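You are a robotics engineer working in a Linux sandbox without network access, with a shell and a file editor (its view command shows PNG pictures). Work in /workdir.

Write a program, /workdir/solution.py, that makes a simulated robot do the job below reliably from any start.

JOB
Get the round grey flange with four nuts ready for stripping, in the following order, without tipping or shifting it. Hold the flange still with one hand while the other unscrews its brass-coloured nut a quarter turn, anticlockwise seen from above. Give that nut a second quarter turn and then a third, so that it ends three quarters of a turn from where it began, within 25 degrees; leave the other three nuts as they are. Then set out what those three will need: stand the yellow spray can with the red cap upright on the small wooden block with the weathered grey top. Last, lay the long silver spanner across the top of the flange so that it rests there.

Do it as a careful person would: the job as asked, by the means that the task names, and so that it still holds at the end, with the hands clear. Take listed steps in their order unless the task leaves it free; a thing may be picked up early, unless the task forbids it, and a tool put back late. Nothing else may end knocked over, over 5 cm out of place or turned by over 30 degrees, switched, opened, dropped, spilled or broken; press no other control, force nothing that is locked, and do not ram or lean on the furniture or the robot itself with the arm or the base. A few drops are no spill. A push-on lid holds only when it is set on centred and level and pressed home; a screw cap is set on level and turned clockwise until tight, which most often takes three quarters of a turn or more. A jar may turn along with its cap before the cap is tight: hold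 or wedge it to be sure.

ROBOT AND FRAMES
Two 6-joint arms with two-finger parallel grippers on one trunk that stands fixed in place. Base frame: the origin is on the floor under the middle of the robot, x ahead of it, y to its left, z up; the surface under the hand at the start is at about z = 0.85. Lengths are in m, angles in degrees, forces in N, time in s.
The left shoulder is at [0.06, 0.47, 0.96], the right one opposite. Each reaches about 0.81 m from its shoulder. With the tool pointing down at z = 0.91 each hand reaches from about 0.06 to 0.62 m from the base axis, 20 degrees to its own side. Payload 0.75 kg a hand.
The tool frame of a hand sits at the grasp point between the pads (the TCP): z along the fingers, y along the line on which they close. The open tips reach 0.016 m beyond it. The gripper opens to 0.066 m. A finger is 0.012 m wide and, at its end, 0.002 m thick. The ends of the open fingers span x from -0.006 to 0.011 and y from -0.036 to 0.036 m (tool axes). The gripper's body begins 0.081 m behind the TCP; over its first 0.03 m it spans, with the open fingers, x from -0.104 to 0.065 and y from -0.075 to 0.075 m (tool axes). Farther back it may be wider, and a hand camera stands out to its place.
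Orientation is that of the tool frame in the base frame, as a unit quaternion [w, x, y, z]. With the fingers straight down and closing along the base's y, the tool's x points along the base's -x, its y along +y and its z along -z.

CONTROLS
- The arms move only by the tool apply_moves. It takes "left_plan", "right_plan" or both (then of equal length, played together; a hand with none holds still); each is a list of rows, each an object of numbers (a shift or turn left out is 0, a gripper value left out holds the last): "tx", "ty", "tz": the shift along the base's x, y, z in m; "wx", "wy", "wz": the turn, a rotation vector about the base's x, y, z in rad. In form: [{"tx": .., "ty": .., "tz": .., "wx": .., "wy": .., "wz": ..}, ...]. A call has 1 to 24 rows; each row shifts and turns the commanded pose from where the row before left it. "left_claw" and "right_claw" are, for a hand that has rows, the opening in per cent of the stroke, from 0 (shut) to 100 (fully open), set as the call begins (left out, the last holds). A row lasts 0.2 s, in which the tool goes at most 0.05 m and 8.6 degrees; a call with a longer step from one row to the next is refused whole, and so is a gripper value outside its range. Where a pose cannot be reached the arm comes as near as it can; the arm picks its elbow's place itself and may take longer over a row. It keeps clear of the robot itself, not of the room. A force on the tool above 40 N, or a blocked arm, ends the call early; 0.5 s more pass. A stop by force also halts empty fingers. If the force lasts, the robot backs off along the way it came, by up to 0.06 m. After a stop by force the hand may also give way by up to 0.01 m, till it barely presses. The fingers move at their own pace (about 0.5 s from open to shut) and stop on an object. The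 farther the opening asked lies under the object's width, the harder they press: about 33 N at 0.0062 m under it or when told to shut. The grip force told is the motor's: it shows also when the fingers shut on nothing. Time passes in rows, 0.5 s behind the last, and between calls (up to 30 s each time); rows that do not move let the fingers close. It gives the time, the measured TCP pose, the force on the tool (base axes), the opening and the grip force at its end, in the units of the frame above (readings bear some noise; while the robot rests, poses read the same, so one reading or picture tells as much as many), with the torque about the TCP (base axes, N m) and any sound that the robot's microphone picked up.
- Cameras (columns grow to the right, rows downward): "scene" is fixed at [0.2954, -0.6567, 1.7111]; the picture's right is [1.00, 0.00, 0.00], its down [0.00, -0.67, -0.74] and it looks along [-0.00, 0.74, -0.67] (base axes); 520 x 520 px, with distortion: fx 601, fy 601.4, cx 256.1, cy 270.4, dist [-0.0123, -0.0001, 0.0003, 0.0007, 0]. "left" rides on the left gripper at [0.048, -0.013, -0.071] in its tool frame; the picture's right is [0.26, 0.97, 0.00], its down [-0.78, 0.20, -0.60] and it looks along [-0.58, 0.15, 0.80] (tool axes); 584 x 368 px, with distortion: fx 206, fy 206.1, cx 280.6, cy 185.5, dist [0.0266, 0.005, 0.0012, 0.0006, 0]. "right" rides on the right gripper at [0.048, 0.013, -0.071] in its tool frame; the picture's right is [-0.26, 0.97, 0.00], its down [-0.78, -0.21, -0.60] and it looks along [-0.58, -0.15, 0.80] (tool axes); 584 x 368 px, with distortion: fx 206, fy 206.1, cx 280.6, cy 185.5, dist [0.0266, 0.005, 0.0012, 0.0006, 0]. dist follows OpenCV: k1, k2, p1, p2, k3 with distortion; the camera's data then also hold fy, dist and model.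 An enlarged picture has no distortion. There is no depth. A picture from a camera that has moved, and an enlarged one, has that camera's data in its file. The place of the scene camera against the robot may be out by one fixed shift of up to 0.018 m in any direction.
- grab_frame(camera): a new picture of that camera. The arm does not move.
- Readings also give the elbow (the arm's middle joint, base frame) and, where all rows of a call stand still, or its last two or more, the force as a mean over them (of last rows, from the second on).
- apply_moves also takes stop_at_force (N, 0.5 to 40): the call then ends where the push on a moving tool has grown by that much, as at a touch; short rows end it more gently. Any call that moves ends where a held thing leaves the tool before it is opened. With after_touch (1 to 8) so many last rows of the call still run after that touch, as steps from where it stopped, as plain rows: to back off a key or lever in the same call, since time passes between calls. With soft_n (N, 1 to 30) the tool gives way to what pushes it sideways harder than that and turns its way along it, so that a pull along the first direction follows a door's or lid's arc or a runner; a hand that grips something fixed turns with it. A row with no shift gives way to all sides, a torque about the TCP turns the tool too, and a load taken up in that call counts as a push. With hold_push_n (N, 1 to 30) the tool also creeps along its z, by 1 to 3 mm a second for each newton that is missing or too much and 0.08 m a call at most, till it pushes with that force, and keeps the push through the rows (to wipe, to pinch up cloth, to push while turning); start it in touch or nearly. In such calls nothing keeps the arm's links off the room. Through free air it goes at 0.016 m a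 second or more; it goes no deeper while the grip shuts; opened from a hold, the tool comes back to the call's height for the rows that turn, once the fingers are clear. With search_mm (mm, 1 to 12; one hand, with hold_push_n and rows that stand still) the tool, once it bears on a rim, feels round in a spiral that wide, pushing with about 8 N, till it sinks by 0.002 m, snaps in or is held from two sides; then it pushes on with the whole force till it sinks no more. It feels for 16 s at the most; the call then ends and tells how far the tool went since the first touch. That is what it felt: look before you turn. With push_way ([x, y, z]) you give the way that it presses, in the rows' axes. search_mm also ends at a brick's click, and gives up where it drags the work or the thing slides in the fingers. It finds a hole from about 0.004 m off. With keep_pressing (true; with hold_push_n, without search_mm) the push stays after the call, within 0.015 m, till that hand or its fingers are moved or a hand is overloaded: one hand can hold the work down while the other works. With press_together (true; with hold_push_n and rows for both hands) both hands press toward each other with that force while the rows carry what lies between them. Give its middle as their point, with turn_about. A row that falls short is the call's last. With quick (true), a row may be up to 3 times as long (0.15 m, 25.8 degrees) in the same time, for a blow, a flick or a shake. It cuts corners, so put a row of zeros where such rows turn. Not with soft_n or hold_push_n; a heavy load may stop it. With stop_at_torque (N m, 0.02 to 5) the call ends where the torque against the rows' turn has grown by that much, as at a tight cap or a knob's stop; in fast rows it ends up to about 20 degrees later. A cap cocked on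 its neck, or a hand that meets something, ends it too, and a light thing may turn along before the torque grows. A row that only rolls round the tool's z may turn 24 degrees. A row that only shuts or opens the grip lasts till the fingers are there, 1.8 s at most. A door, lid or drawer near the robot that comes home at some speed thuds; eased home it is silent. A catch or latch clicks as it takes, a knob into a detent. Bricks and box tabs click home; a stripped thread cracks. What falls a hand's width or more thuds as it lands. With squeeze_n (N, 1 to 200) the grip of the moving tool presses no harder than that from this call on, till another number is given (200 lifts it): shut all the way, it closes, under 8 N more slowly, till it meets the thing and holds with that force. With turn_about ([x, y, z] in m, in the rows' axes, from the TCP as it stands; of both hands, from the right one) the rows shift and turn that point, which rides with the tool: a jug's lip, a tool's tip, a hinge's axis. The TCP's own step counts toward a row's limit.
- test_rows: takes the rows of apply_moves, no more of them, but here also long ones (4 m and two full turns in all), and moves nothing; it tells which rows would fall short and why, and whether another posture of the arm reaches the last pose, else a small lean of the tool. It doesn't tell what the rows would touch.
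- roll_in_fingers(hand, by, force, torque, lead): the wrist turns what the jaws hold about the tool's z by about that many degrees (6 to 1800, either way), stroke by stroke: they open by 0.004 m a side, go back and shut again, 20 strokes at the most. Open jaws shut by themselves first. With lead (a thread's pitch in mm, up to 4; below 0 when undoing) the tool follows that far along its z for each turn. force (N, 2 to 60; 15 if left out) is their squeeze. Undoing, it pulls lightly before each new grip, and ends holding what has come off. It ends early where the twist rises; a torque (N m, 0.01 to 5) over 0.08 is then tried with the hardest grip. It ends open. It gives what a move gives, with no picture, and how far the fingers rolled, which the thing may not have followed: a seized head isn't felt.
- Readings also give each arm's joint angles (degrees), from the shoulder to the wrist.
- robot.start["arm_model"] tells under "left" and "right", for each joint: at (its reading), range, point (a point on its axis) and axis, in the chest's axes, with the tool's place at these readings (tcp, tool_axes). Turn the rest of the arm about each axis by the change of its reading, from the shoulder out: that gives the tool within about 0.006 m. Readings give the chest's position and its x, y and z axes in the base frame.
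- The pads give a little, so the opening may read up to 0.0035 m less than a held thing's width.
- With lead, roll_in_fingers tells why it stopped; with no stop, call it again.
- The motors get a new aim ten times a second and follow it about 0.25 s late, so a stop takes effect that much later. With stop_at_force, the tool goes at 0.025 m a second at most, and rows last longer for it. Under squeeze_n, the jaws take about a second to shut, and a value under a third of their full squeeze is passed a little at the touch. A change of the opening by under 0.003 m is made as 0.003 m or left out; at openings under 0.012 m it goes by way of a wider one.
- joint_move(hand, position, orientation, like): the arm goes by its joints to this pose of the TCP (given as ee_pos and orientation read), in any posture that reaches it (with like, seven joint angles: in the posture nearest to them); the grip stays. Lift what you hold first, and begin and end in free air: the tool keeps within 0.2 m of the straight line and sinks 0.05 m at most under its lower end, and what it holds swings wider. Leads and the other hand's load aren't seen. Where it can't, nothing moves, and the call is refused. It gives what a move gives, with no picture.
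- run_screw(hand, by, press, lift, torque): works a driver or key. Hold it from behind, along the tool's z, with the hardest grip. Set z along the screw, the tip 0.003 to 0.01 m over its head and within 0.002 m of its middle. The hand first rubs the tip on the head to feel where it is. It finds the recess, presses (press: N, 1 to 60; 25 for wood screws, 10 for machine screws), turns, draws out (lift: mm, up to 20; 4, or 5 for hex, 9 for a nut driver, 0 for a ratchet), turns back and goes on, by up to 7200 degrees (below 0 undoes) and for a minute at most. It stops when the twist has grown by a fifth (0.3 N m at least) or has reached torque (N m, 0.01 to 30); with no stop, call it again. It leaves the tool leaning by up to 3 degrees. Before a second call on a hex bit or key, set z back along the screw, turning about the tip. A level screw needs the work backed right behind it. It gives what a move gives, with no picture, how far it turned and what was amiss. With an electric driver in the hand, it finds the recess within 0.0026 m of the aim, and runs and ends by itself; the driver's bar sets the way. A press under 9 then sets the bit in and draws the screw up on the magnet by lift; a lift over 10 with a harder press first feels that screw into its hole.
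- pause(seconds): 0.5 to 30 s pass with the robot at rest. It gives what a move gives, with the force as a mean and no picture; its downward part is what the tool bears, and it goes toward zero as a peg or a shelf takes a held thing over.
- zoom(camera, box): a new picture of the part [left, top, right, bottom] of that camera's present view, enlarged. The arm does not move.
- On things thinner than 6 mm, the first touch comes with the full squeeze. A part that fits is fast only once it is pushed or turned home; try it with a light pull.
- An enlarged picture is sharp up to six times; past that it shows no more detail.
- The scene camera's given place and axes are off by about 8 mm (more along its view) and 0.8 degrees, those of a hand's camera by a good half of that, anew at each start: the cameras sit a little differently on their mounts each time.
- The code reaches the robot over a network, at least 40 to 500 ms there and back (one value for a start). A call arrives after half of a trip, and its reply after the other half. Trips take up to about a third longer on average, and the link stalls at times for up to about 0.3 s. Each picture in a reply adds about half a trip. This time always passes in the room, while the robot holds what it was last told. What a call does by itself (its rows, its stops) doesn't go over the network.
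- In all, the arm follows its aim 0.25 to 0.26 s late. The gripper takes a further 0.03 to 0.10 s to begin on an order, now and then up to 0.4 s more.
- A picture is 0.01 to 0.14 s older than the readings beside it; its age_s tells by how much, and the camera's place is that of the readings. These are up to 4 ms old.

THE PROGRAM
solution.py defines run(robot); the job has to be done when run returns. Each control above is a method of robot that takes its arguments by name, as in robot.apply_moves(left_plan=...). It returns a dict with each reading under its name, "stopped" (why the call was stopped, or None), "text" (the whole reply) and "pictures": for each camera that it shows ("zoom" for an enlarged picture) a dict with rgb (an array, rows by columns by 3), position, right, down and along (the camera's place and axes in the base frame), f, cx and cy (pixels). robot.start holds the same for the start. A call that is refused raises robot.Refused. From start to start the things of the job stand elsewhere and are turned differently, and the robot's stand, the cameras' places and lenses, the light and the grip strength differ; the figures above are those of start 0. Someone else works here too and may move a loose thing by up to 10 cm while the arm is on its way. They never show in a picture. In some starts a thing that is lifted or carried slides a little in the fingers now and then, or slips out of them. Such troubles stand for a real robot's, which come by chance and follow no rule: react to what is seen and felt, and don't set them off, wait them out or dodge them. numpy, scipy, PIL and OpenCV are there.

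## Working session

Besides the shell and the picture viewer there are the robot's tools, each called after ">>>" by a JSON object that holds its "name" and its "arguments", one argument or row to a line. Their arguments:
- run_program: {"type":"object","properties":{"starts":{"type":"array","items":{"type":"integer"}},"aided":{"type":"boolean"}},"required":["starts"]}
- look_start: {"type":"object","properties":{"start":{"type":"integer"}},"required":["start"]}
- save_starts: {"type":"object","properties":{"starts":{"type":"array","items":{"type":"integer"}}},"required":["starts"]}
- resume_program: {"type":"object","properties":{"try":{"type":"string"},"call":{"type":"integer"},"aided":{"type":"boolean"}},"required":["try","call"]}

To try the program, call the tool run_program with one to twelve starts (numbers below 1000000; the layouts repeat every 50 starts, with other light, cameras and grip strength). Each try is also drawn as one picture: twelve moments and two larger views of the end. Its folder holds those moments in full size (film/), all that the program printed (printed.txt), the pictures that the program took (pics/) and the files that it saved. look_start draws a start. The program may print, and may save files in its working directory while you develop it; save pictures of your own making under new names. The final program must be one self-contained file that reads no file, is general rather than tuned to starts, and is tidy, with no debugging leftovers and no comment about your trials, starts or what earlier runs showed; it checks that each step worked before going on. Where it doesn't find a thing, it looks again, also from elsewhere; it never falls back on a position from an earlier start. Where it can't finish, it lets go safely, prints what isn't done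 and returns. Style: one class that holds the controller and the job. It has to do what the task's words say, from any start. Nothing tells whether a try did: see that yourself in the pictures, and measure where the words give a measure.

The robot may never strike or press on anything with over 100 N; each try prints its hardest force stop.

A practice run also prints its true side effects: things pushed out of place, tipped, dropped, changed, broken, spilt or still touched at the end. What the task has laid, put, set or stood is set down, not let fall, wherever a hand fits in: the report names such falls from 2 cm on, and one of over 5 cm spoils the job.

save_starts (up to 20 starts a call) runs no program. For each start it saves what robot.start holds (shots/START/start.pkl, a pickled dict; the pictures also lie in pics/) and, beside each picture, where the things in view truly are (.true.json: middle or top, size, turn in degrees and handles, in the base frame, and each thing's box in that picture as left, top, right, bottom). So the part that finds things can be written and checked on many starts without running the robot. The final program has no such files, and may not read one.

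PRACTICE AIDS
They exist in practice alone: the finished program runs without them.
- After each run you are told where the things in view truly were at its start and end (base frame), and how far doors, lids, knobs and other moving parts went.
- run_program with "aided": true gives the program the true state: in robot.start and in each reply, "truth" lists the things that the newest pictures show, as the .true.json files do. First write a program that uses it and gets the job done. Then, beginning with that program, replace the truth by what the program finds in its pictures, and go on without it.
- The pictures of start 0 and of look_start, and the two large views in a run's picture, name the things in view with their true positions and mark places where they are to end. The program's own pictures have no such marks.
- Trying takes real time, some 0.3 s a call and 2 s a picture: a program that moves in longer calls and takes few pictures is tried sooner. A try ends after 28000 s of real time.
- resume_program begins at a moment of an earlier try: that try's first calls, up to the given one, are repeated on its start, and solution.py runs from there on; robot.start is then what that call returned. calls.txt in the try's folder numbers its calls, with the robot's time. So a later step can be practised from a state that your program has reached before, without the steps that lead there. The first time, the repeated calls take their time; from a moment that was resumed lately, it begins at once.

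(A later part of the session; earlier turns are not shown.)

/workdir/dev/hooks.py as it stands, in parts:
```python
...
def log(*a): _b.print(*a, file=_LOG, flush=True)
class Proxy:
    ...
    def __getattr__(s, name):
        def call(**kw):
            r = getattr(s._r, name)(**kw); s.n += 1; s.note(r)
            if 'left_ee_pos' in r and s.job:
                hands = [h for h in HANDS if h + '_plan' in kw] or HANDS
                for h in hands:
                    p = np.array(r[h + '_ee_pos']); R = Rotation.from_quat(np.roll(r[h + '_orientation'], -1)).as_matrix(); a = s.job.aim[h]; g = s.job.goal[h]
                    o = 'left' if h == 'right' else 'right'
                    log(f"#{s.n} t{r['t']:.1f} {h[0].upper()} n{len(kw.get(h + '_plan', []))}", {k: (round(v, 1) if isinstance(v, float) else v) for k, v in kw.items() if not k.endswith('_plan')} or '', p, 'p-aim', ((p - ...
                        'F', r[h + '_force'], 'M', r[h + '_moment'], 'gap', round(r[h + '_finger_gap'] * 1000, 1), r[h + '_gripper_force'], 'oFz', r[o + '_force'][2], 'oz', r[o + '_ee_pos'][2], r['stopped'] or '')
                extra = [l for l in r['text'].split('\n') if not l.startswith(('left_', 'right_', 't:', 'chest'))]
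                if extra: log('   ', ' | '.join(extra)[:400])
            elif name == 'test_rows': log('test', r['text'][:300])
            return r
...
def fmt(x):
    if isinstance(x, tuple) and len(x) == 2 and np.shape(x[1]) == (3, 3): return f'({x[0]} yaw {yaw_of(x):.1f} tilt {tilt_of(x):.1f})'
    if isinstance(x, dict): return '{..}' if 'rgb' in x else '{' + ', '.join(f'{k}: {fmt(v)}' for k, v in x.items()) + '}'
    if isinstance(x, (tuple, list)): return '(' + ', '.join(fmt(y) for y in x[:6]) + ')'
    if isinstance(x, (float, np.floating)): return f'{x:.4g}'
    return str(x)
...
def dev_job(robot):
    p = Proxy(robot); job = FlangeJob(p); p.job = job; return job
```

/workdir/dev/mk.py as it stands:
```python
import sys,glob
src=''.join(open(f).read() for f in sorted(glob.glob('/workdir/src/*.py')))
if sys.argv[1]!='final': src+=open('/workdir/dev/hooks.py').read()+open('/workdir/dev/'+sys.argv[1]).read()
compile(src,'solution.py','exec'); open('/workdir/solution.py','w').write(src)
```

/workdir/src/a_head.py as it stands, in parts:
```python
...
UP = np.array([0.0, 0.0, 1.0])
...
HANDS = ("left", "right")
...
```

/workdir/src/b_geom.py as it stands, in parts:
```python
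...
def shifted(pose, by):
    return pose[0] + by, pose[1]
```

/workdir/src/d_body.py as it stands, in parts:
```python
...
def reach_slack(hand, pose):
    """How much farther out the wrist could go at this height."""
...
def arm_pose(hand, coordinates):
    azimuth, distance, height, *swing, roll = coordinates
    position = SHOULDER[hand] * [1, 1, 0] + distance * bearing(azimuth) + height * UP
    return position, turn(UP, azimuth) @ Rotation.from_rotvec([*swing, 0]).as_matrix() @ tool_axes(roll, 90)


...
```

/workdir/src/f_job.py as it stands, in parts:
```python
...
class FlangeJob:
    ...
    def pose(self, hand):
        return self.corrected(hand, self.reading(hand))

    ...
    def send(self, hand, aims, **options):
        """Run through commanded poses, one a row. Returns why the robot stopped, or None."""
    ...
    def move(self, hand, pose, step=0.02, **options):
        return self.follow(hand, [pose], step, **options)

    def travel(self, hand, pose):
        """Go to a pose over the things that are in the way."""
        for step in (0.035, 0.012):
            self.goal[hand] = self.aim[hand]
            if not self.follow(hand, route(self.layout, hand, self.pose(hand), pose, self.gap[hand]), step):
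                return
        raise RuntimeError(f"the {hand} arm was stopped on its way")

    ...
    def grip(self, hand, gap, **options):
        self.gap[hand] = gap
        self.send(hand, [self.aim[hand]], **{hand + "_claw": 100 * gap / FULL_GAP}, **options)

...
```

```bash
cd /workdir && cut -c1-260 runs/007_start8/log.txt
```

```text
  > calibrate (left) -> True
left [1.4256 1.379  3.3503]
  > calibrate (right) -> True
right [ 1.5805  1.8925 -8.222 ]
#1 t1.4 L n3  [0.2804 0.2153 1.1839] p-aim [-1.7  0.6  0.3] p-goal [-1.7  0.6  0.3] rot [-0.5 -0.5 -0. ] F [-7.9, 10.9, -14.0] M [-0.29, -0.24, -0.02] gap 66.0 0.1 oFz -1.7 oz 1.1584 
    left joints allow a turn about the tool's z of: [220.0, -120.0]
#2 t2.9 R n3  [ 0.2989 -0.4702  1.2183] p-aim [-1.4  0.1 -0.1] p-goal [-1.4  0.1 -0.1] rot [ 0.1 -0.  -0. ] F [-10.6, 0.6, -15.7] M [-0.08, -0.37, -0.06] gap 66.0 0.0 oFz -13.1 oz 1.1841 
    right joints allow a turn about the tool's z of: [170.0, -170.0]
  > locate (flange, 0.45, 0.8) -> ([0.4905 0.1887 0.8501] yaw 0.0 tilt 0.1)
  > face_brass () -> (([0.4957 0.1899 0.8594] yaw 16.0 tilt 0.3), 3.163)
  > locate (can, 0.62, 0.8) -> ([ 0.3356 -0.2399  0.8503] yaw -0.0 tilt 0.3)
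  > locate (block, 0.62, 0.8) -> ([ 0.3512 -0.0484  0.8491] yaw 14.3 tilt 0.1)
  > locate (spanner, 0.62, 0.8) -> ([0.3427 0.4514 0.8504] yaw -105.5 tilt 0.1)
  > locate (beam, 0.62, 0.8) -> ([ 0.5387 -0.1397  0.8508] yaw 90.3 tilt 0.6)
{flange: ([0.4957 0.1899 0.85  ] yaw 16.0 tilt 0.0), can: ([ 0.3356 -0.2399  0.85  ] yaw -0.0 tilt 0.0), block: ([ 0.3512 -0.0484  0.85  ] yaw 14.3 tilt 0.0), spanner: ([0.3427 0.4514 0.85  ] yaw -105.5 tilt 0.0), beam: ([ 0.5387 -0.1397  0.85  ] yaw 90.3 tilt
#5 t13.6 L n14  [0.4362 0.2281 1.0244] p-aim [-0.6  0.4  4.4] p-goal [-0.6  0.4  4.4] rot [-0.6  0.2 -0.1] F [1.0, -2.5, 6.4] M [0.28, 0.29, 0.02] gap 66.0 0.1 oFz -6.2 oz 1.2195 
    left joints allow a turn about the tool's z of: [170.0, -170.0]
  > locate (flange, 0.13, 4) -> ([0.5072 0.2036 0.842 ] yaw -0.1 tilt 5.4)
  > face_brass () -> (([0.5072 0.2036 0.842 ] yaw 9.9 tilt 5.4), 1.988)
  > sight_flange (left) -> ([0.5017 0.1874 0.85  ] yaw 10.0 tilt 0.0)
skew [-5.2197 -1.2816 -0.    ] 0.007190516883797238
#7 t15.6 L n1 {'left_claw': 47.0} [0.4362 0.2286 1.0238] p-aim [-0.6  0.9  3.8] p-goal [-0.6  0.9  3.8] rot [-0.8  0.3 -0.2] F [-2.3, -0.4, 3.2] M [0.07, -0.05, 0.06] gap 30.9 0.1 oFz -4.9 oz 1.2195 
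    left joints allow a turn about the tool's z of: [170.0, -170.0]
======== lean 3 yaw off 0
#8 t20.4 L n20  [0.551  0.1958 0.9304] p-aim [-4.1  0.  -3.1] p-goal [-4.1  0.  -3.1] rot [-0.7  1.1 -0.1] F [-25.3, 14.3, -5.6] M [-0.25, -0.26, 0.03] gap 30.9 0.0 oFz -3.9 oz 1.2196 
    left joints allow a turn about the tool's z of: [140.0, -200.0]
  > locate (flange, 0.03, 2) -> ([0.5033 0.1927 0.854 ] yaw 0.0 tilt 0.3)
  > face_brass () -> (([0.5033 0.1927 0.854 ] yaw 12.0 tilt 0.3), 1.33)
  > fit_nut () -> (([0.5566 0.2042 0.8542] yaw 26.9 tilt 0.3), 0.9871)
nut in tool [ 6.2229  8.7667 31.8093] hex 14.758849659432407 truth 1080.0 [0.499, 0.189, 0.867]
#11 t23.7 L n6  [0.5541 0.2032 0.9168] p-aim [-2.9 -0.  -5.6] p-goal [-2.9 -0.  -5.6] rot [-0.4  1.  -0.5] F [9.8, -6.6, 4.8] M [0.18, 0.32, 0.02] gap 30.9 0.0 oFz -2.6 oz 1.2196 
    left joints allow a turn about the tool's z of: [170.0, -170.0]
#12 t24.8 L n1  [0.5544 0.2031 0.9198] p-aim [-5.  -0.2 -7. ] p-goal [-2.6 -0.1 -2.6] rot [-0.4  1.2 -0.4] F [-21.9, 12.2, -5.1] M [-0.17, -0.27, -0.08] gap 30.9 0.1 oFz -2.7 oz 1.2196 
    left joints allow a turn about the tool's z of: [170.0, -170.0]
#13 t25.9 L n1  [0.5569 0.2033 0.9253] p-aim [-4.6 -0.1 -3.6] p-goal [-0.1  0.1  2.9] rot [-0.7  0.6 -0.2] F [-24.4, 14.5, -5.5] M [-0.18, -0.3, 0.0] gap 30.9 0.0 oFz -2.5 oz 1.2196 
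    left joints allow a turn about the tool's z of: [170.0, -170.0]
#14 t26.9 L n1  [0.5576 0.2039 0.9244] p-aim [-4.   0.6 -2.1] p-goal [0.6 0.7 2. ] rot [-0.6  0.8 -0.1] F [-13.7, 7.3, -0.2] M [0.03, 0.1, 0.05] gap 30.9 0.0 oFz -1.5 oz 1.2196 
    left joints allow a turn about the tool's z of: [170.0, -170.0]
#15 t28.0 L n1  [0.5581 0.2036 0.9242] p-aim [-3.1  0.8 -0.7] p-goal [1.1 0.4 1.8] rot [-0.7  0.6 -0.1] F [2.8, -2.1, 4.6] M [0.18, 0.34, 0.04] gap 30.9 0.0 oFz -1.7 oz 1.2196 
    left joints allow a turn about the tool's z of: [170.0, -170.0]
  > settle (left) -> 0.002143
  > locate (flange, 0.03, 2) -> ([0.502  0.1935 0.8507] yaw -0.0 tilt 0.2)
  > face_brass () -> (([0.502  0.1935 0.8507] yaw 12.0 tilt 0.2), 1.684)
  > fit_nut () -> (([0.5555 0.2051 0.8511] yaw 27.7 tilt 0.2), 0.917)
nut in tool [ 4.3464  0.0841 24.8942] hex 15.462819016047696 truth 1080.0 [0.499, 0.189, 0.867]
#18 t30.8 L n3  [0.5569 0.2047 0.9041] p-aim [-2.6  0.9 -1.6] p-goal [1.5 0.4 0.9] rot [-0.7  0.9 -0.3] F [6.4, -3.7, 5.0] M [0.18, 0.32, 0.03] gap 30.9 0.0 oFz -1.4 oz 1.2194 
    left joints allow a turn about the tool's z of: [170.0, -170.0]
#19 t31.9 L n1  [0.5557 0.2051 0.9007] p-aim [-2.6  1.6 -4.3] p-goal [ 0.3  0.8 -2.5] rot [-0.6  1.1 -0.2] F [9.6, -5.2, 4.7] M [0.15, 0.34, -0.03] gap 30.9 0.1 oFz -2.7 oz 1.2194 
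    left joints allow a turn about the tool's z of: [170.0, -170.0]
#20 t33.0 L n1  [0.5555 0.2052 0.9005] p-aim [-2.5  2.4 -6.5] p-goal [ 0.1  0.9 -2.7] rot [-0.5  1.2 -0.2] F [-16.9, 10.8, -3.9] M [-0.22, -0.28, -0.06] gap 30.9 0.1 oFz -1.3 oz 1.2194 
    left joints allow a turn about the tool's z of: [170.0, -170.0]
#21 t34.1 L n1  [0.5547 0.2048 0.9006] p-aim [-3.2  2.7 -8.5] p-goal [-0.7  0.5 -2.6] rot [-0.5  1.3 -0.2] F [-7.2, 5.6, -1.7] M [-0.21, -0.26, -0.05] gap 30.9 0.1 oFz -2.5 oz 1.2194 
    left joints allow a turn about the tool's z of: [170.0, -170.0]
#22 t35.2 L n1  [0.5547 0.2041 0.9031] p-aim [-3.7  2.4 -8.1] p-goal [-0.7 -0.2 -0.1] rot [-0.4  1.3 -0.1] F [-19.6, 11.4, -4.3] M [-0.22, -0.26, -0.07] gap 30.9 0.1 oFz -0.6 oz 1.2194 
    left joints allow a turn about the tool's z of: [170.0, -170.0]
  > settle (left) -> 0.0006846
  > locate (flange, 0.03, 2) -> ([0.5019 0.1934 0.8499] yaw 0.0 tilt 0.1)
  > face_brass () -> (([0.5019 0.1934 0.8499] yaw 12.0 tilt 0.1), 1.427)
  > fit_nut () -> (([0.5554 0.2049 0.8502] yaw 25.7 tilt 0.1), 0.8889)
nut in tool [-0.0491  1.1608  4.0334] hex 13.553044663590441 truth 1080.0 [0.499, 0.189, 0.867]
#25 t37.6 L n1 {'left_claw': 0.0} [0.5549 0.204  0.9035] p-aim [-3.5  2.3 -7.7] p-goal [-0.5 -0.3  0.3] rot [-0.4  1.3 -0.1] F [-20.9, 12.8, -0.5] M [-0.06, -0.49, -0.06] gap 18.9 33.2 oFz -0.8 oz 1.2193 
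    left joints allow a turn about the tool's z of: [170.0, -170.0]
  > locate (flange, 0.03, 2) -> ([0.5022 0.1933 0.8501] yaw 0.0 tilt 0.3)
  > face_brass () -> (([0.5022 0.1933 0.8501] yaw 12.0 tilt 0.3), 1.44)
  > fit_nut () -> (([0.5556 0.2045 0.8504] yaw 27.9 tilt 0.3), 0.6889)
nut in tool [0.1129 0.9869 4.3913] hex 16.10280443945163 truth 1080.0 [0.499, 0.189, 0.867]
#28 t40.7 L n5  [0.5551 0.2045 0.9034] p-aim [-3.5  2.2 -7.9] p-goal [-0.5 -0.4  0.1] rot [ 0.2  1.  -0.5] F [19.2, -10.8, 10.9] M [0.37, 0.5, -0.05] gap 18.9 33.3 oFz -1.6 oz 1.2193 
    left joints allow a turn about the tool's z of: [190.0, -150.0]
#29 t42.6 L n5  [0.5549 0.2048 0.9035] p-aim [-3.7  1.8 -7.8] p-goal [-0.6 -0.7  0.3] rot [ 0.4  0.7 -0.4] F [18.3, -12.5, 11.2] M [0.43, 0.6, 0.01] gap 18.9 33.1 oFz -1.3 oz 1.2193 
    left joints allow a turn about the tool's z of: [220.0, -120.0]
  > locate (flange, 0.03, 2) -> ([0.5008 0.1933 0.8501] yaw 0.0 tilt 0.4)
  > face_brass () -> (([0.5008 0.1933 0.8501] yaw 10.0 tilt 0.4), 1.098)
  > fit_nut () -> (([0.5542 0.2047 0.8499] yaw 17.1 tilt 0.4), 0.8328)
nut in tool [0.4945 0.129  4.7215] hex 5.0605887096315385 truth 1129.6 [0.499, 0.189, 0.867]
#32 t45.1 L n1 {'left_claw': 47.0} [0.5558 0.2044 0.9032] p-aim [-2.8  1.4 -8.1] p-goal [ 0.3 -1.1 -0. ] rot [ 0.   0.5 -0.3] F [9.3, -5.8, 3.8] M [0.1, 0.25, 0.02] gap 30.8 0.1 oFz -1.2 oz 1.2192 
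    left joints allow a turn about the tool's z of: [220.0, -120.0]
#33 t47.2 L n6  [0.5564 0.2038 0.9374] p-aim [-2.2  0.8 -8.6] p-goal [ 0.9 -1.7 -0.5] rot [ 0.1  0.3 -0.2] F [-21.0, 11.9, -5.5] M [-0.15, -0.35, 0.02] gap 30.8 0.0 oFz -0.5 oz 1.2192 
    left joints allow a turn about the tool's z of: [220.0, -120.0]
======== lean 15 yaw off 0
#34 t50.9 L n14  [0.5532 0.2024 0.9224] p-aim [ -2.2   0.2 -23.5] p-goal [  0.9  -2.4 -15.5] rot [ 0.6  2.9 -0.1] F [22.2, -14.0, 0.7] M [0.25, 0.26, 0.04] gap 30.8 0.1 oFz 0.0 oz 1.2192 
    left joints allow a turn about the tool's z of: [140.0, -200.0]
  > locate (flange, 0.03, 2) -> ([0.5026 0.1926 0.8478] yaw -0.0 tilt 0.5)
  > face_brass () -> (([0.5026 0.1926 0.8478] yaw 10.0 tilt 0.5), 0.8764)
  > fit_nut () -> (([0.556  0.2034 0.8482] yaw 16.1 tilt 0.5), 0.9408)
nut in tool [ 4.2354  0.4253 25.4238] hex 4.642909031109426 truth 1129.7 [0.499, 0.189, 0.867]
#37 t53.7 L n4  [0.5562 0.2025 0.9177] p-aim [ -1.    2.  -11.1] p-goal [ 2.  -0.6 -3.1] rot [-0.1  1.8 -0.4] F [8.7, -4.7, 2.4] M [0.1, 0.3, 0.02] gap 30.8 0.1 oFz -0.2 oz 1.2191 
    left joints allow a turn about the tool's z of: [160.0, -190.0]
#38 t54.8 L n1  [0.5558 0.2023 0.9173] p-aim [  0.2   1.3 -14. ] p-goal [ 1.6 -0.8 -3.5] rot [-0.1  1.8 -0.4] F [13.6, -6.2, 0.6] M [-0.15, -0.05, -0.04] gap 30.8 0.0 oFz -1.0 oz 1.2191 
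    left joints allow a turn about the tool's z of: [160.0, -190.0]
#39 t56.0 L n1  [0.5543 0.2026 0.9153] p-aim [  0.    0.9 -18.8] p-goal [ 0.1 -0.5 -5.5] rot [-0.   2.  -0.5] F [17.2, -8.5, -0.8] M [-0.2, -0.26, -0.04] gap 30.8 0.0 oFz -0.2 oz 1.2191 
    left joints allow a turn about the tool's z of: [160.0, -190.0]
#40 t57.0 L n1  [0.5521 0.204  0.9152] p-aim [ -2.1   1.9 -23.3] p-goal [-2.1  0.9 -5.6] rot [ 0.4  2.7 -0.4] F [-0.5, 1.2, -6.5] M [-0.17, -0.25, -0.04] gap 30.8 0.2 oFz -0.8 oz 1.2191 
    left joints allow a turn about the tool's z of: [160.0, -190.0]
#41 t58.1 L n1  [0.5529 0.2034 0.9199] p-aim [ -3.    2.  -23.1] p-goal [-1.3  0.3 -0.9] rot [ 0.5  2.7 -0.4] F [-3.1, 2.2, -7.0] M [-0.17, -0.26, 0.0] gap 30.8 0.1 oFz -1.3 oz 1.2191 
    left joints allow a turn about the tool's z of: [160.0, -190.0]
  > settle (left) -> 0.001588
  > locate (flange, 0.03, 2) -> ([0.5019 0.1925 0.8505] yaw -0.0 tilt 0.2)
  > face_brass () -> (([0.5019 0.1925 0.8505] yaw 12.0 tilt 0.2), 1.502)
  > fit_nut () -> (([0.5554 0.2037 0.8511] yaw 74.5 tilt 0.2), 0.9657)
nut in tool [ 3.3248  1.2132 22.1782] hex 2.6684296405649945 truth 1129.7 [0.499, 0.189, 0.867]
#44 t60.6 L n2  [0.5536 0.2029 0.911 ] p-aim [ -1.3   0.7 -12.7] p-goal [ 0.3 -1.   9.5] rot [-0.2  2.1 -0.4] F [14.6, -7.4, 2.6] M [0.19, 0.35, 0.01] gap 30.8 0.1 oFz 0.2 oz 1.219 
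    left joints allow a turn about the tool's z of: [160.0, -190.0]
#45 t61.7 L n1  [0.5519 0.2035 0.9042] p-aim [ -2.8   0.5 -11.9] p-goal [-1.4 -0.4  2.7] rot [-0.1  2.1 -0.5] F [13.3, -7.7, 2.5] M [0.12, 0.37, 0.04] gap 30.8 0.1 oFz -0.1 oz 1.219 
    left joints allow a turn about the tool's z of: [160.0, -190.0]
#46 t62.8 L n1  [0.5528 0.2031 0.9044] p-aim [-2.9 -0.2 -9.5] p-goal [-0.5 -0.8  2.9] rot [-0.4  1.8 -0.5] F [8.6, -4.9, 3.1] M [0.12, 0.34, 0.02] gap 30.8 0.1 oFz -0.7 oz 1.219 
    left joints allow a turn about the tool's z of: [160.0, -190.0]
#47 t63.9 L n1  [0.5532 0.2038 0.9031] p-aim [-2.9 -0.2 -8.4] p-goal [-0.1 -0.1  1.6] rot [-0.4  1.7 -0.4] F [10.2, -6.3, 2.9] M [0.15, 0.35, 0.06] gap 30.8 0.0 oFz -0.2 oz 1.219 
    left joints allow a turn about the tool's z of: [160.0, -190.0]
#48 t65.0 L n1  [0.5534 0.2038 0.9029] p-aim [-2.7 -0.3 -7.4] p-goal [ 0.1 -0.1  1.4] rot [-0.3  1.6 -0.4] F [5.8, -3.6, 2.3] M [0.15, 0.33, 0.06] gap 30.8 0.0 oFz -0.4 oz 1.219 
    left joints allow a turn about the tool's z of: [160.0, -190.0]
  > settle (left) -> 0.001431
  > locate (flange, 0.03, 2) -> ([0.5015 0.1924 0.85  ] yaw -0.0 tilt 0.1)
  > face_brass () -> (([0.5015 0.1924 0.85  ] yaw 12.0 tilt 0.1), 0.8109)
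  > fit_nut () -> (([0.555  0.2033 0.8504] yaw 74.3 tilt 0.1), 0.8139)
nut in tool [-0.252   0.5033  5.5324] hex 2.8035351155993453 truth 1129.7 [0.499, 0.189, 0.867]
#51 t67.5 L n1 {'left_claw': 0.0} [0.553  0.2031 0.902 ] p-aim [-3.1 -1.  -8.3] p-goal [-0.3 -0.8  0.5] rot [-0.5  1.6 -0.3] F [13.4, -8.5, 5.8] M [-0.14, 0.56, 0.01] gap 18.9 33.1 oFz -0.1 oz 1.219 
    left joints allow a turn about the tool's z of: [160.0, -190.0]
  > locate (flange, 0.03, 2) -> ([0.5015 0.1922 0.8498] yaw 0.0 tilt 0.4)
  > face_brass () -> (([0.5015 0.1922 0.8498] yaw 12.0 tilt 0.4), 1.17)
  > fit_nut () -> (([0.5543 0.2031 0.8498] yaw 39.9 tilt 0.4), 0.5275)
nut in tool [0.553  0.8871 4.9573] hex 28.31814065917918 truth 1129.8 [0.499, 0.189, 0.867]
#54 t70.6 L n5  [0.5532 0.2037 0.9014] p-aim [-3.3 -1.  -8.7] p-goal [-0.4 -0.8  0. ] rot [ 0.   1.1 -1.5] F [12.8, -9.6, 7.2] M [0.62, 0.17, -0.1] gap 19.0 32.7 oFz -1.2 oz 1.2189 
    left joints allow a turn about the tool's z of: [180.0, -160.0]
#55 t72.4 L n5  [0.5533 0.2043 0.9009] p-aim [-3.3 -1.  -9.2] p-goal [-0.4 -0.8 -0.4] rot [ 0.2  0.6 -1.2] F [12.0, -8.3, 4.7] M [0.51, 0.23, -0.08] gap 19.6 32.9 oFz -0.4 oz 1.2189 
    left joints allow a turn about the tool's z of: [210.0, -130.0]
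  > locate (flange, 0.03, 2) -> ([0.4999 0.1922 0.8503] yaw -0.0 tilt 0.4)
  > face_brass () -> (([0.4999 0.1922 0.8503] yaw 10.0 tilt 0.4), 0.8588)
  > fit_nut () -> (([0.5538 0.2029 0.8501] yaw 4.4 tilt 0.4), 0.7345)
nut in tool [ 0.024  -0.7581  3.9525] hex -6.942390146773356 truth 1178.2 [0.499, 0.189, 0.867]
#58 t75.0 L n1 {'left_claw': 47.0} [0.5533 0.2036 0.9017] p-aim [-3.3 -1.7 -8.4] p-goal [-0.4 -1.5  0.4] rot [-0.1  0.5 -0.4] F [-0.7, -1.2, -0.6] M [-0.26, -0.27, -0.05] gap 31.3 0.1 oFz 0.0 oz 1.2189 
    left joints allow a turn about the tool's z of: [210.0, -130.0]
#59 t76.4 L n3  [0.5525 0.2061 0.9189] p-aim [ -4.1   0.8 -26.1] p-goal [ -1.2   1.  -17.3] rot [ 0.6  1.8 -0.3] F [-2.0, 0.3, -7.6] M [-0.11, -0.37, 0.02] gap 31.5 0.0 oFz 0.4 oz 1.2189 
    left joints allow a turn about the tool's z of: [210.0, -140.0]
======== lean 15 yaw off 60
#60 t77.9 L n3  [0.5519 0.2064 0.9203] p-aim [ -3.4   1.9 -24.8] p-goal [ -0.5   2.1 -16. ] rot [ 0.6  2.  -0. ] F [9.8, -5.0, -3.6] M [0.01, -0.03, 0.04] gap 31.5 0.1 oFz 0.4 oz 1.2189 
    left joints allow a turn about the tool's z of: [200.0, -140.0]
  > locate (flange, 0.03, 2) -> ([0.5002 0.1926 0.8501] yaw 0.0 tilt 0.3)
  > face_brass () -> (([0.5002 0.1926 0.8501] yaw 12.0 tilt 0.3), 1.285)
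  > fit_nut () -> (([0.5539 0.2036 0.8502] yaw 64.4 tilt 0.3), 0.9093)
nut in tool [ 2.1047  0.093  23.2851] hex -7.130857978554047 truth 1178.2 [0.499, 0.189, 0.867]
#63 t80.5 L n3  [0.553  0.2057 0.916 ] p-aim [ -2.5   0.6 -13.9] p-goal [ 0.3  0.7 -5.1] rot [ 0.2  1.  -0.4] F [12.4, -6.9, 1.5] M [0.19, 0.29, -0.04] gap 31.5 0.0 oFz 0.0 oz 1.2189 
    left joints allow a turn about the tool's z of: [210.0, -140.0]
#64 t81.5 L n1  [0.5523 0.2061 0.9158] p-aim [ -3.    1.5 -18.2] p-goal [-0.4  1.1 -5.3] rot [ 0.3  1.3 -0.4] F [-2.7, 1.6, -5.6] M [-0.17, -0.32, -0.02] gap 31.5 0.0 oFz 0.6 oz 1.2189 
    left joints allow a turn about the tool's z of: [210.0, -140.0]
#65 t82.6 L n1  [0.5523 0.2062 0.9182] p-aim [ -3.2   2.6 -20. ] p-goal [-0.4  1.2 -2.9] rot [ 0.4  1.4 -0.3] F [-6.6, 4.6, -7.3] M [-0.18, -0.33, -0.03] gap 31.5 0.0 oFz -0.5 oz 1.2189 
    left joints allow a turn about the tool's z of: [210.0, -140.0]
#66 t83.7 L n1  [0.553  0.2055 0.9213] p-aim [ -2.8   2.8 -19.2] p-goal [0.3 0.5 0.2] rot [ 0.3  1.3 -0.3] F [-7.0, 4.4, -6.4] M [-0.2, -0.29, -0.05] gap 31.5 0.0 oFz -1.2 oz 1.2188 
    left joints allow a turn about the tool's z of: [210.0, -140.0]
  > settle (left) -> 0.0006654
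  > locate (flange, 0.03, 2) -> ([0.5008 0.1923 0.85  ] yaw 0.0 tilt 0.1)
  > face_brass () -> (([0.5008 0.1923 0.85  ] yaw 12.0 tilt 0.1), 1.261)
  > fit_nut () -> (([0.5544 0.2035 0.8504] yaw 63.9 tilt 0.1), 0.8178)
nut in tool [ 3.3299  1.5226 23.8772] hex -7.8677304909785875 truth 1178.2 [0.499, 0.189, 0.867]
#69 t86.1 L n2  [0.5553 0.2042 0.9164] p-aim [-0.5  1.6 -4.2] p-goal [ 2.6 -0.8 15.2] rot [-0.2  0.5 -0.2] F [8.2, -3.7, 4.4] M [0.09, 0.37, 0.04] gap 31.5 0.1 oFz -0.7 oz 1.2188 
    left joints allow a turn about the tool's z of: [210.0, -140.0]
#70 t87.2 L n1  [0.5533 0.2041 0.9074] p-aim [-0.4  0.8 -3.2] p-goal [ 0.6 -0.9  6.2] rot [-0.3  0.3 -0.1] F [6.7, -3.8, 4.6] M [0.11, 0.28, 0.0] gap 31.5 0.1 oFz -0.3 oz 1.2188 
    left joints allow a turn about the tool's z of: [210.0, -140.0]
#71 t88.3 L n1  [0.5532 0.204  0.9034] p-aim [-0.   0.1 -2.3] p-goal [ 0.5 -1.   2.2] rot [-0.4  0.1 -0.2] F [5.6, -3.4, 4.4] M [0.12, 0.36, 0.0] gap 31.5 0.1 oFz 0.1 oz 1.2188 
    left joints allow a turn about the tool's z of: [210.0, -140.0]
#72 t89.4 L n1  [0.5525 0.2047 0.9015] p-aim [-0.3  0.  -2.4] p-goal [-0.2 -0.3  0.3] rot [-0.4  0.2 -0.2] F [10.3, -5.5, 7.8] M [0.19, 0.41, 0.05] gap 31.5 0.2 oFz 0.1 oz 1.2188 
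    left joints allow a turn about the tool's z of: [210.0, -140.0]
  > settle (left) -> 0.000417
  > locate (flange, 0.03, 2) -> ([0.5005 0.1922 0.85  ] yaw 0.0 tilt 0.0)
  > face_brass () -> (([0.5005 0.1922 0.85  ] yaw 12.0 tilt 0.0), 1.014)
  > fit_nut () -> (([0.5541 0.203  0.8504] yaw 63.5 tilt 0.0), 0.8418)
nut in tool [-0.5323 -1.091   4.5843] hex -7.819032589854913 truth 1178.2 [0.499, 0.189, 0.867]
#75 t91.9 L n1 {'left_claw': 0.0} [0.5524 0.2045 0.9007] p-aim [-0.4 -0.2 -3.2] p-goal [-0.3 -0.5 -0.5] rot [-0.3 -0.1 -0.3] F [14.5, -8.8, 8.4] M [0.21, 0.44, 0.1] gap 19.6 32.8 oFz 0.3 oz 1.2188 
    left joints allow a turn about the tool's z of: [210.0, -140.0]
  > locate (flange, 0.03, 2) -> ([0.5005 0.1926 0.85  ] yaw -0.0 tilt 0.1)
  > face_brass () -> (([0.5005 0.1926 0.85  ] yaw 12.0 tilt 0.1), 0.9964)
  > fit_nut () -> (([0.5542 0.2035 0.85  ] yaw 5.4 tilt 0.1), 0.7055)
nut in tool [-1.0099 -0.5271  4.1421] hex -6.086325871989953 truth 1177.9 [0.499, 0.189, 0.867]
#78 t94.9 L n5  [0.5523 0.2048 0.9007] p-aim [-0.3 -0.5 -3. ] p-goal [-0.2 -0.8 -0.3] rot [ 0.  -0.4 -0.9] F [8.5, -5.9, 5.7] M [0.18, 0.06, -0.08] gap 19.9 33.3 oFz -2.8 oz 1.2189 
    left joints allow a turn about the tool's z of: [230.0, -110.0]
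#79 t96.8 L n5  [0.5521 0.2049 0.9003] p-aim [-0.1 -0.9 -3.3] p-goal [ 0.  -1.1 -0.5] rot [ 0.3 -0.7 -0.5] F [15.9, -9.8, 8.8] M [0.32, 0.44, -0.02] gap 20.1 32.9 oFz -2.8 oz 1.2189 
    left joints allow a turn about the tool's z of: [260.0, -90.0]
  > locate (flange, 0.03, 2) -> ([0.4999 0.1917 0.8501] yaw 0.0 tilt 0.5)
  > face_brass () -> (([0.4999 0.1917 0.8501] yaw 12.0 tilt 0.5), 0.5754)
  > fit_nut () -> (([0.5536 0.2027 0.8505] yaw 53.8 tilt 0.5), 0.7922)
nut in tool [ 1.005  -1.2598  3.3158] hex -17.79314424319523 truth 1227.6 [0.499, 0.189, 0.867]
#82 t99.2 L n1 {'left_claw': 47.0} [0.5529 0.2046 0.9016] p-aim [ 0.7 -1.2 -2. ] p-goal [ 0.8 -1.4  0.8] rot [ 0.1 -0.9  0.1] F [9.3, -5.5, 5.2] M [-0.1, 0.04, 0.03] gap 30.4 0.1 oFz -2.7 oz 1.219 
    left joints allow a turn about the tool's z of: [260.0, -90.0]
#83 t100.7 L n3  [0.5482 0.2074 0.9138] p-aim [ -4.    1.6 -25.1] p-goal [ -3.9   1.4 -22.4] rot [1.7 1.8 0.4] F [6.4, -3.7, -6.9] M [0.0, -0.18, -0.01] gap 30.9 0.1 oFz -2.4 oz 1.219 
    left joints allow a turn about the tool's z of: [260.0, -90.0]
======== lean 25 yaw off 0
#84 t105.5 L n20  [0.5478 0.2035 0.9172] p-aim [ -1.5  -0.1 -21.6] p-goal [ -1.4  -0.4 -18.9] rot [ 0.5  2.9 -0.3] F [18.0, -11.1, -0.5] M [0.25, 0.28, 0.0] gap 30.9 0.2 oFz -1.7 oz 1.2191 
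    left joints allow a turn about the tool's z of: [140.0, -210.0]
  > locate (flange, 0.03, 2) -> ([0.5012 0.1906 0.848 ] yaw -0.0 tilt 0.5)
  > face_brass () -> (([0.5012 0.1906 0.848 ] yaw 12.0 tilt 0.5), 0.8538)
  > fit_nut () -> (([0.5553 0.2007 0.8489] yaw 52.9 tilt 0.5), 0.8206)
nut in tool [ 1.6661  1.0786 22.3416] hex -17.691105479717038 truth 1227.8 [0.499, 0.189, 0.867]
#87 t107.9 L n2  [0.5495 0.2026 0.9135] p-aim [-1.   1.6 -8.8] p-goal [-0.9  1.3 -6. ] rot [-0.1  2.1  0. ] F [7.4, -3.2, 1.6] M [0.08, 0.29, 0.03] gap 30.9 0.1 oFz -1.1 oz 1.2191 
    left joints allow a turn about the tool's z of: [130.0, -210.0]
#88 t109.0 L n1  [0.549  0.2029 0.914 ] p-aim [ -2.2   2.9 -13.1] p-goal [-1.4  1.6 -5.5] rot [ 0.1  2.3 -0.1] F [-7.6, 6.0, -4.1] M [-0.22, -0.29, 0.02] gap 30.9 0.0 oFz -0.7 oz 1.2191 
    left joints allow a turn about the tool's z of: [130.0, -210.0]
#89 t110.1 L n1  [0.5504 0.2021 0.9189] p-aim [ -1.9   3.4 -12.6] p-goal [ 0.   0.8 -0.6] rot [ 0.1  2.2 -0. ] F [-9.5, 5.7, -4.7] M [-0.16, -0.29, 0.02] gap 30.9 0.1 oFz -1.4 oz 1.2191 
    left joints allow a turn about the tool's z of: [130.0, -210.0]
#90 t111.2 L n1  [0.5506 0.202  0.9193] p-aim [ -1.7   3.9 -12.8] p-goal [ 0.2  0.7 -0.2] rot [ 0.1  2.2 -0. ] F [-5.5, 3.8, -3.8] M [-0.15, -0.24, 0.0] gap 30.9 0.0 oFz -0.4 oz 1.2191 
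    left joints allow a turn about the tool's z of: [130.0, -210.0]
  > settle (left) -> 0.0007642
  > locate (flange, 0.03, 2) -> ([0.501  0.1902 0.8504] yaw 0.0 tilt 0.1)
  > face_brass () -> (([0.501  0.1902 0.8504] yaw 12.0 tilt 0.1), 1.007)
  > fit_nut () -> (([0.5551 0.2005 0.8508] yaw -4.4 tilt 0.1), 0.8868)
nut in tool [ 4.6751 -1.3382 22.7363] hex -15.149057093158032 truth 1227.8 [0.499, 0.189, 0.867]
#93 t113.6 L n2  [0.5524 0.2001 0.914 ] p-aim [-0.4  2.1  1.6] p-goal [ 1.6 -1.1 14.1] rot [-0.8  1.  -0.2] F [3.3, -1.3, 5.9] M [0.11, 0.35, 0.04] gap 30.9 0.1 oFz -1.1 oz 1.2191 
    left joints allow a turn about the tool's z of: [130.0, -210.0]
#94 t114.7 L n1  [0.5514 0.201  0.9045] p-aim [-0.1  2.1  2.1] p-goal [ 0.6 -0.2  4.6] rot [-0.7  1.1 -0.4] F [3.6, -0.8, 5.3] M [0.17, 0.35, 0.01] gap 30.9 0.0 oFz -1.1 oz 1.2191 
    left joints allow a turn about the tool's z of: [140.0, -210.0]
#95 t115.8 L n1  [0.5515 0.2008 0.9023] p-aim [0.5 1.7 3.5] p-goal [ 0.7 -0.4  2.4] rot [-0.7  1.  -0.3] F [3.0, 0.2, 7.9] M [0.09, 0.46, 0.03] gap 30.9 0.0 oFz -0.4 oz 1.2191 
    left joints allow a turn about the tool's z of: [140.0, -210.0]
#96 t116.8 L n1  [0.5519 0.2005 0.9022] p-aim [1.4 1.  5.3] p-goal [ 1.1 -0.7  2.3] rot [-0.7  0.8 -0.3] F [6.9, -3.0, 11.1] M [0.15, 0.56, -0.02] gap 30.9 0.0 oFz -0.7 oz 1.2191 
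    left joints allow a turn about the tool's z of: [140.0, -210.0]
#97 t118.0 L n1  [0.5517 0.2005 0.9021] p-aim [2.1 0.4 7. ] p-goal [ 0.9 -0.7  2.2] rot [-1.   0.3 -0.4] F [9.6, -5.0, 15.3] M [0.1, 0.52, -0.02] gap 30.9 0.0 oFz -0.9 oz 1.2191 
    left joints allow a turn about the tool's z of: [140.0, -210.0]
  > settle (left) -> 0.002445
  > locate (flange, 0.03, 2) -> None
```

```bash
cd /workdir && python3 - <<'E'
s=open('dev/hooks.py').read()
s=s.replace("if not l.startswith(('left_', 'right_', 't:', 'chest'))]","if l.strip() and not l.startswith(('left_', 'right_', 't:', 'chest')) and 'joints allow' not in l]")
open('dev/hooks.py','w').write(s)
E
cat > dev/e6.py <<'E'
def run(robot):
    s = dev_job(robot)
    for h in HANDS: s.move(h, shifted(s.pose(h), .06 * UP), .03)
    for h, az, r, pitch in (('left', -30, .56, 75), ('right', 50, .76, 35)):
        P = arm_pose(h, [az, r, 1.0, 0, -np.radians(90 - pitch), 0]); log('=====', h, fmt(P), reach_slack(h, P))
        s.travel(h, P)
        def dz(z, n, still=0, tag=''):
            log('--', tag, z, n); a = s.aim[h]
            s.send(h, [shifted(a, z * UP * k / n) for k in range(1, n + 1)]); s.goal[h] = s.aim[h]
            for _ in range(still): s.send(h, [s.aim[h]])
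        dz(0, 1, 2)
        dz(.035, 2, 3); dz(-.035, 2, 3); dz(.035, 12, 1); dz(-.035, 12, 1)
        dz(.035, 2); s.state = s.robot.pause(seconds=6); dz(0, 1)
        dz(-.035, 2); dz(0, 20)
        for _ in range(6): dz(.003, 1)
        for _ in range(6): dz(-.003, 1)
        s.grip(h, 0.0); dz(.035, 2, 2); dz(-.035, 2, 2); s.grip(h, .066)
        dz(.035, 2, 2); dz(-.035, 2, 2)
        s.travel(h, arm_pose(h, [0, .3, 1.2, 0, 0, 0]))
E
python3 dev/mk.py e6.py
```

```text
(no output)
```

>>> {"name": "run_program", "arguments": {
  "starts": [21]
}}

```text
start 21: the program ran to its end; ended at 148 s after 101 calls; force stops 1, the hardest at 40 N; side effects: beam was pushed out of place; picture: runs/008_start21/film.png
truly, at the start (base frame, m): bolted pipe flange middle [0.508, 0.176, 0.867], turned -67.0 degrees; brass flange nut middle [0.528, 0.226, 0.896], turned to 1080.0 degrees (shut 0.0, open 1440.0); rust remover middle [0.423, -0.304, 0.967], turned -29.0 degrees; weathered block middle [0.32, -0.162, 0.87], turned 21.0 degrees; bench spanner middle [0.346, 0.422, 0.853], turned 148.0 degrees; zinc flange nut middle [0.458, 0.196, 0.891], turned to -0.0 degrees (shut 0.0, open 1440.0); nut collar middle [0.458, 0.196, 0.885], slid to -0.0 (shut -0.001, open 0.009); black flange nut middle [0.488, 0.126, 0.891], turned to -0.0 degrees (shut 0.0, open 1440.0); nut collar middle [0.488, 0.126, 0.885], slid to -0.0 (shut -0.001, open 0.009); nut collar middle [0.528, 0.226, 0.89], slid to 0.0053 (shut -0.001, open 0.009); rusty flange nut middle [0.558, 0.156, 0.891], turned to -0.0 degrees (shut 0.0, open 1440.0); inner nail middle [0.59, -0.1, 0.93], slid to 0.0 (shut 0.0, open 0.03); outer nail middle [0.59, -0.03, 0.93], slid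 to 0.0 (shut 0.0, open 0.03); black screw middle [0.59, -0.19, 0.902], slid to 0.029 (shut 0.0, open 0.029); pine trial beam middle [0.59, -0.19, 0.885], turned 90.0 degrees; second brass screw middle [0.59, -0.27, 0.931], slid to 0.0 (shut 0.0, open 0.029)
truly, at the end (base frame, m): bolted pipe flange middle [0.506, 0.179, 0.867], turned -68.0 degrees; brass flange nut middle [0.527, 0.229, 0.896], turned to 1080.0 degrees (shut 0.0, open 1440.0); rust remover middle [0.423, -0.304, 0.967], turned -29.0 degrees; weathered block middle [0.32, -0.162, 0.87], turned 21.0 degrees; bench spanner middle [0.346, 0.422, 0.853], turned 148.0 degrees; impact wrench socket middle [0.618, -0.622, 1.087], turned to 0.0 degrees (shut 0.0, open 360.0); first brass screw middle [0.607, -0.441, 0.931], slid to 0.0 (shut 0.0, open 0.029); trigger middle [0.692, -0.516, 1.029], slid to -0.0 (shut 0.0, open 0.008); second brass screw middle [0.612, -0.361, 0.931], slid to 0.0 (shut 0.0, open 0.029); trigger middle [0.691, -0.624, 1.029], slid to -0.0 (shut 0.0, open 0.008); cordless riveter middle [0.7, -0.516, 1.012], turned -179.0 degrees; cable splice middle [0.56, 0.57, 0.857], turned 90.0 degrees; impact driver chuck middle [0.656, -0.732, 1.087], turned to 0.0 degrees (shut 0.0, open 360.0); bracket with rivet middle [0.58, 0.39, 0.885], turned 90.0 degrees; impact wrench middle [0.716, -0.625, 1.019], turned 178.0 degrees; zinc flange nut middle [0.456, 0.2, 0.891], turned to -0.0 degrees (shut 0.0, open 1440.0)
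truly, parts that move: brass flange nut turns from 0 (shut) to 1440 (open) degrees: 1080 at the start, 1080 to 1080 on the way, 1080 at the end; zinc flange nut turns from 0 (shut) to 1440 (open) degrees: -0 at the start, -0 to -0 on the way, -0 at the end; nut collar slides from -1 (shut) to 9 (open) mm: -0 at the start, -0 to 5.3 on the way, -0 at the end; black flange nut turns from 0 (shut) to 1440 (open) degrees: -0 at the start, -0 to -0 on the way, -0 at the end; rusty flange nut turns from 0 (shut) to 1440 (open) degrees: -0 at the start, -0 to -0 on the way, -0 at the end; inner nail slides from 0 (shut) to 30 (open) mm: 0 at the start, 0 to 0 on the way, 0 at the end; outer nail slides from 0 (shut) to 30 (open) mm: 0 at the start, 0 to 0 on the way, 0 at the end; black screw slides from 0 (shut) to 29 (open) mm: 29 at the start, 29 to 29 on the way, 29 at the end
```

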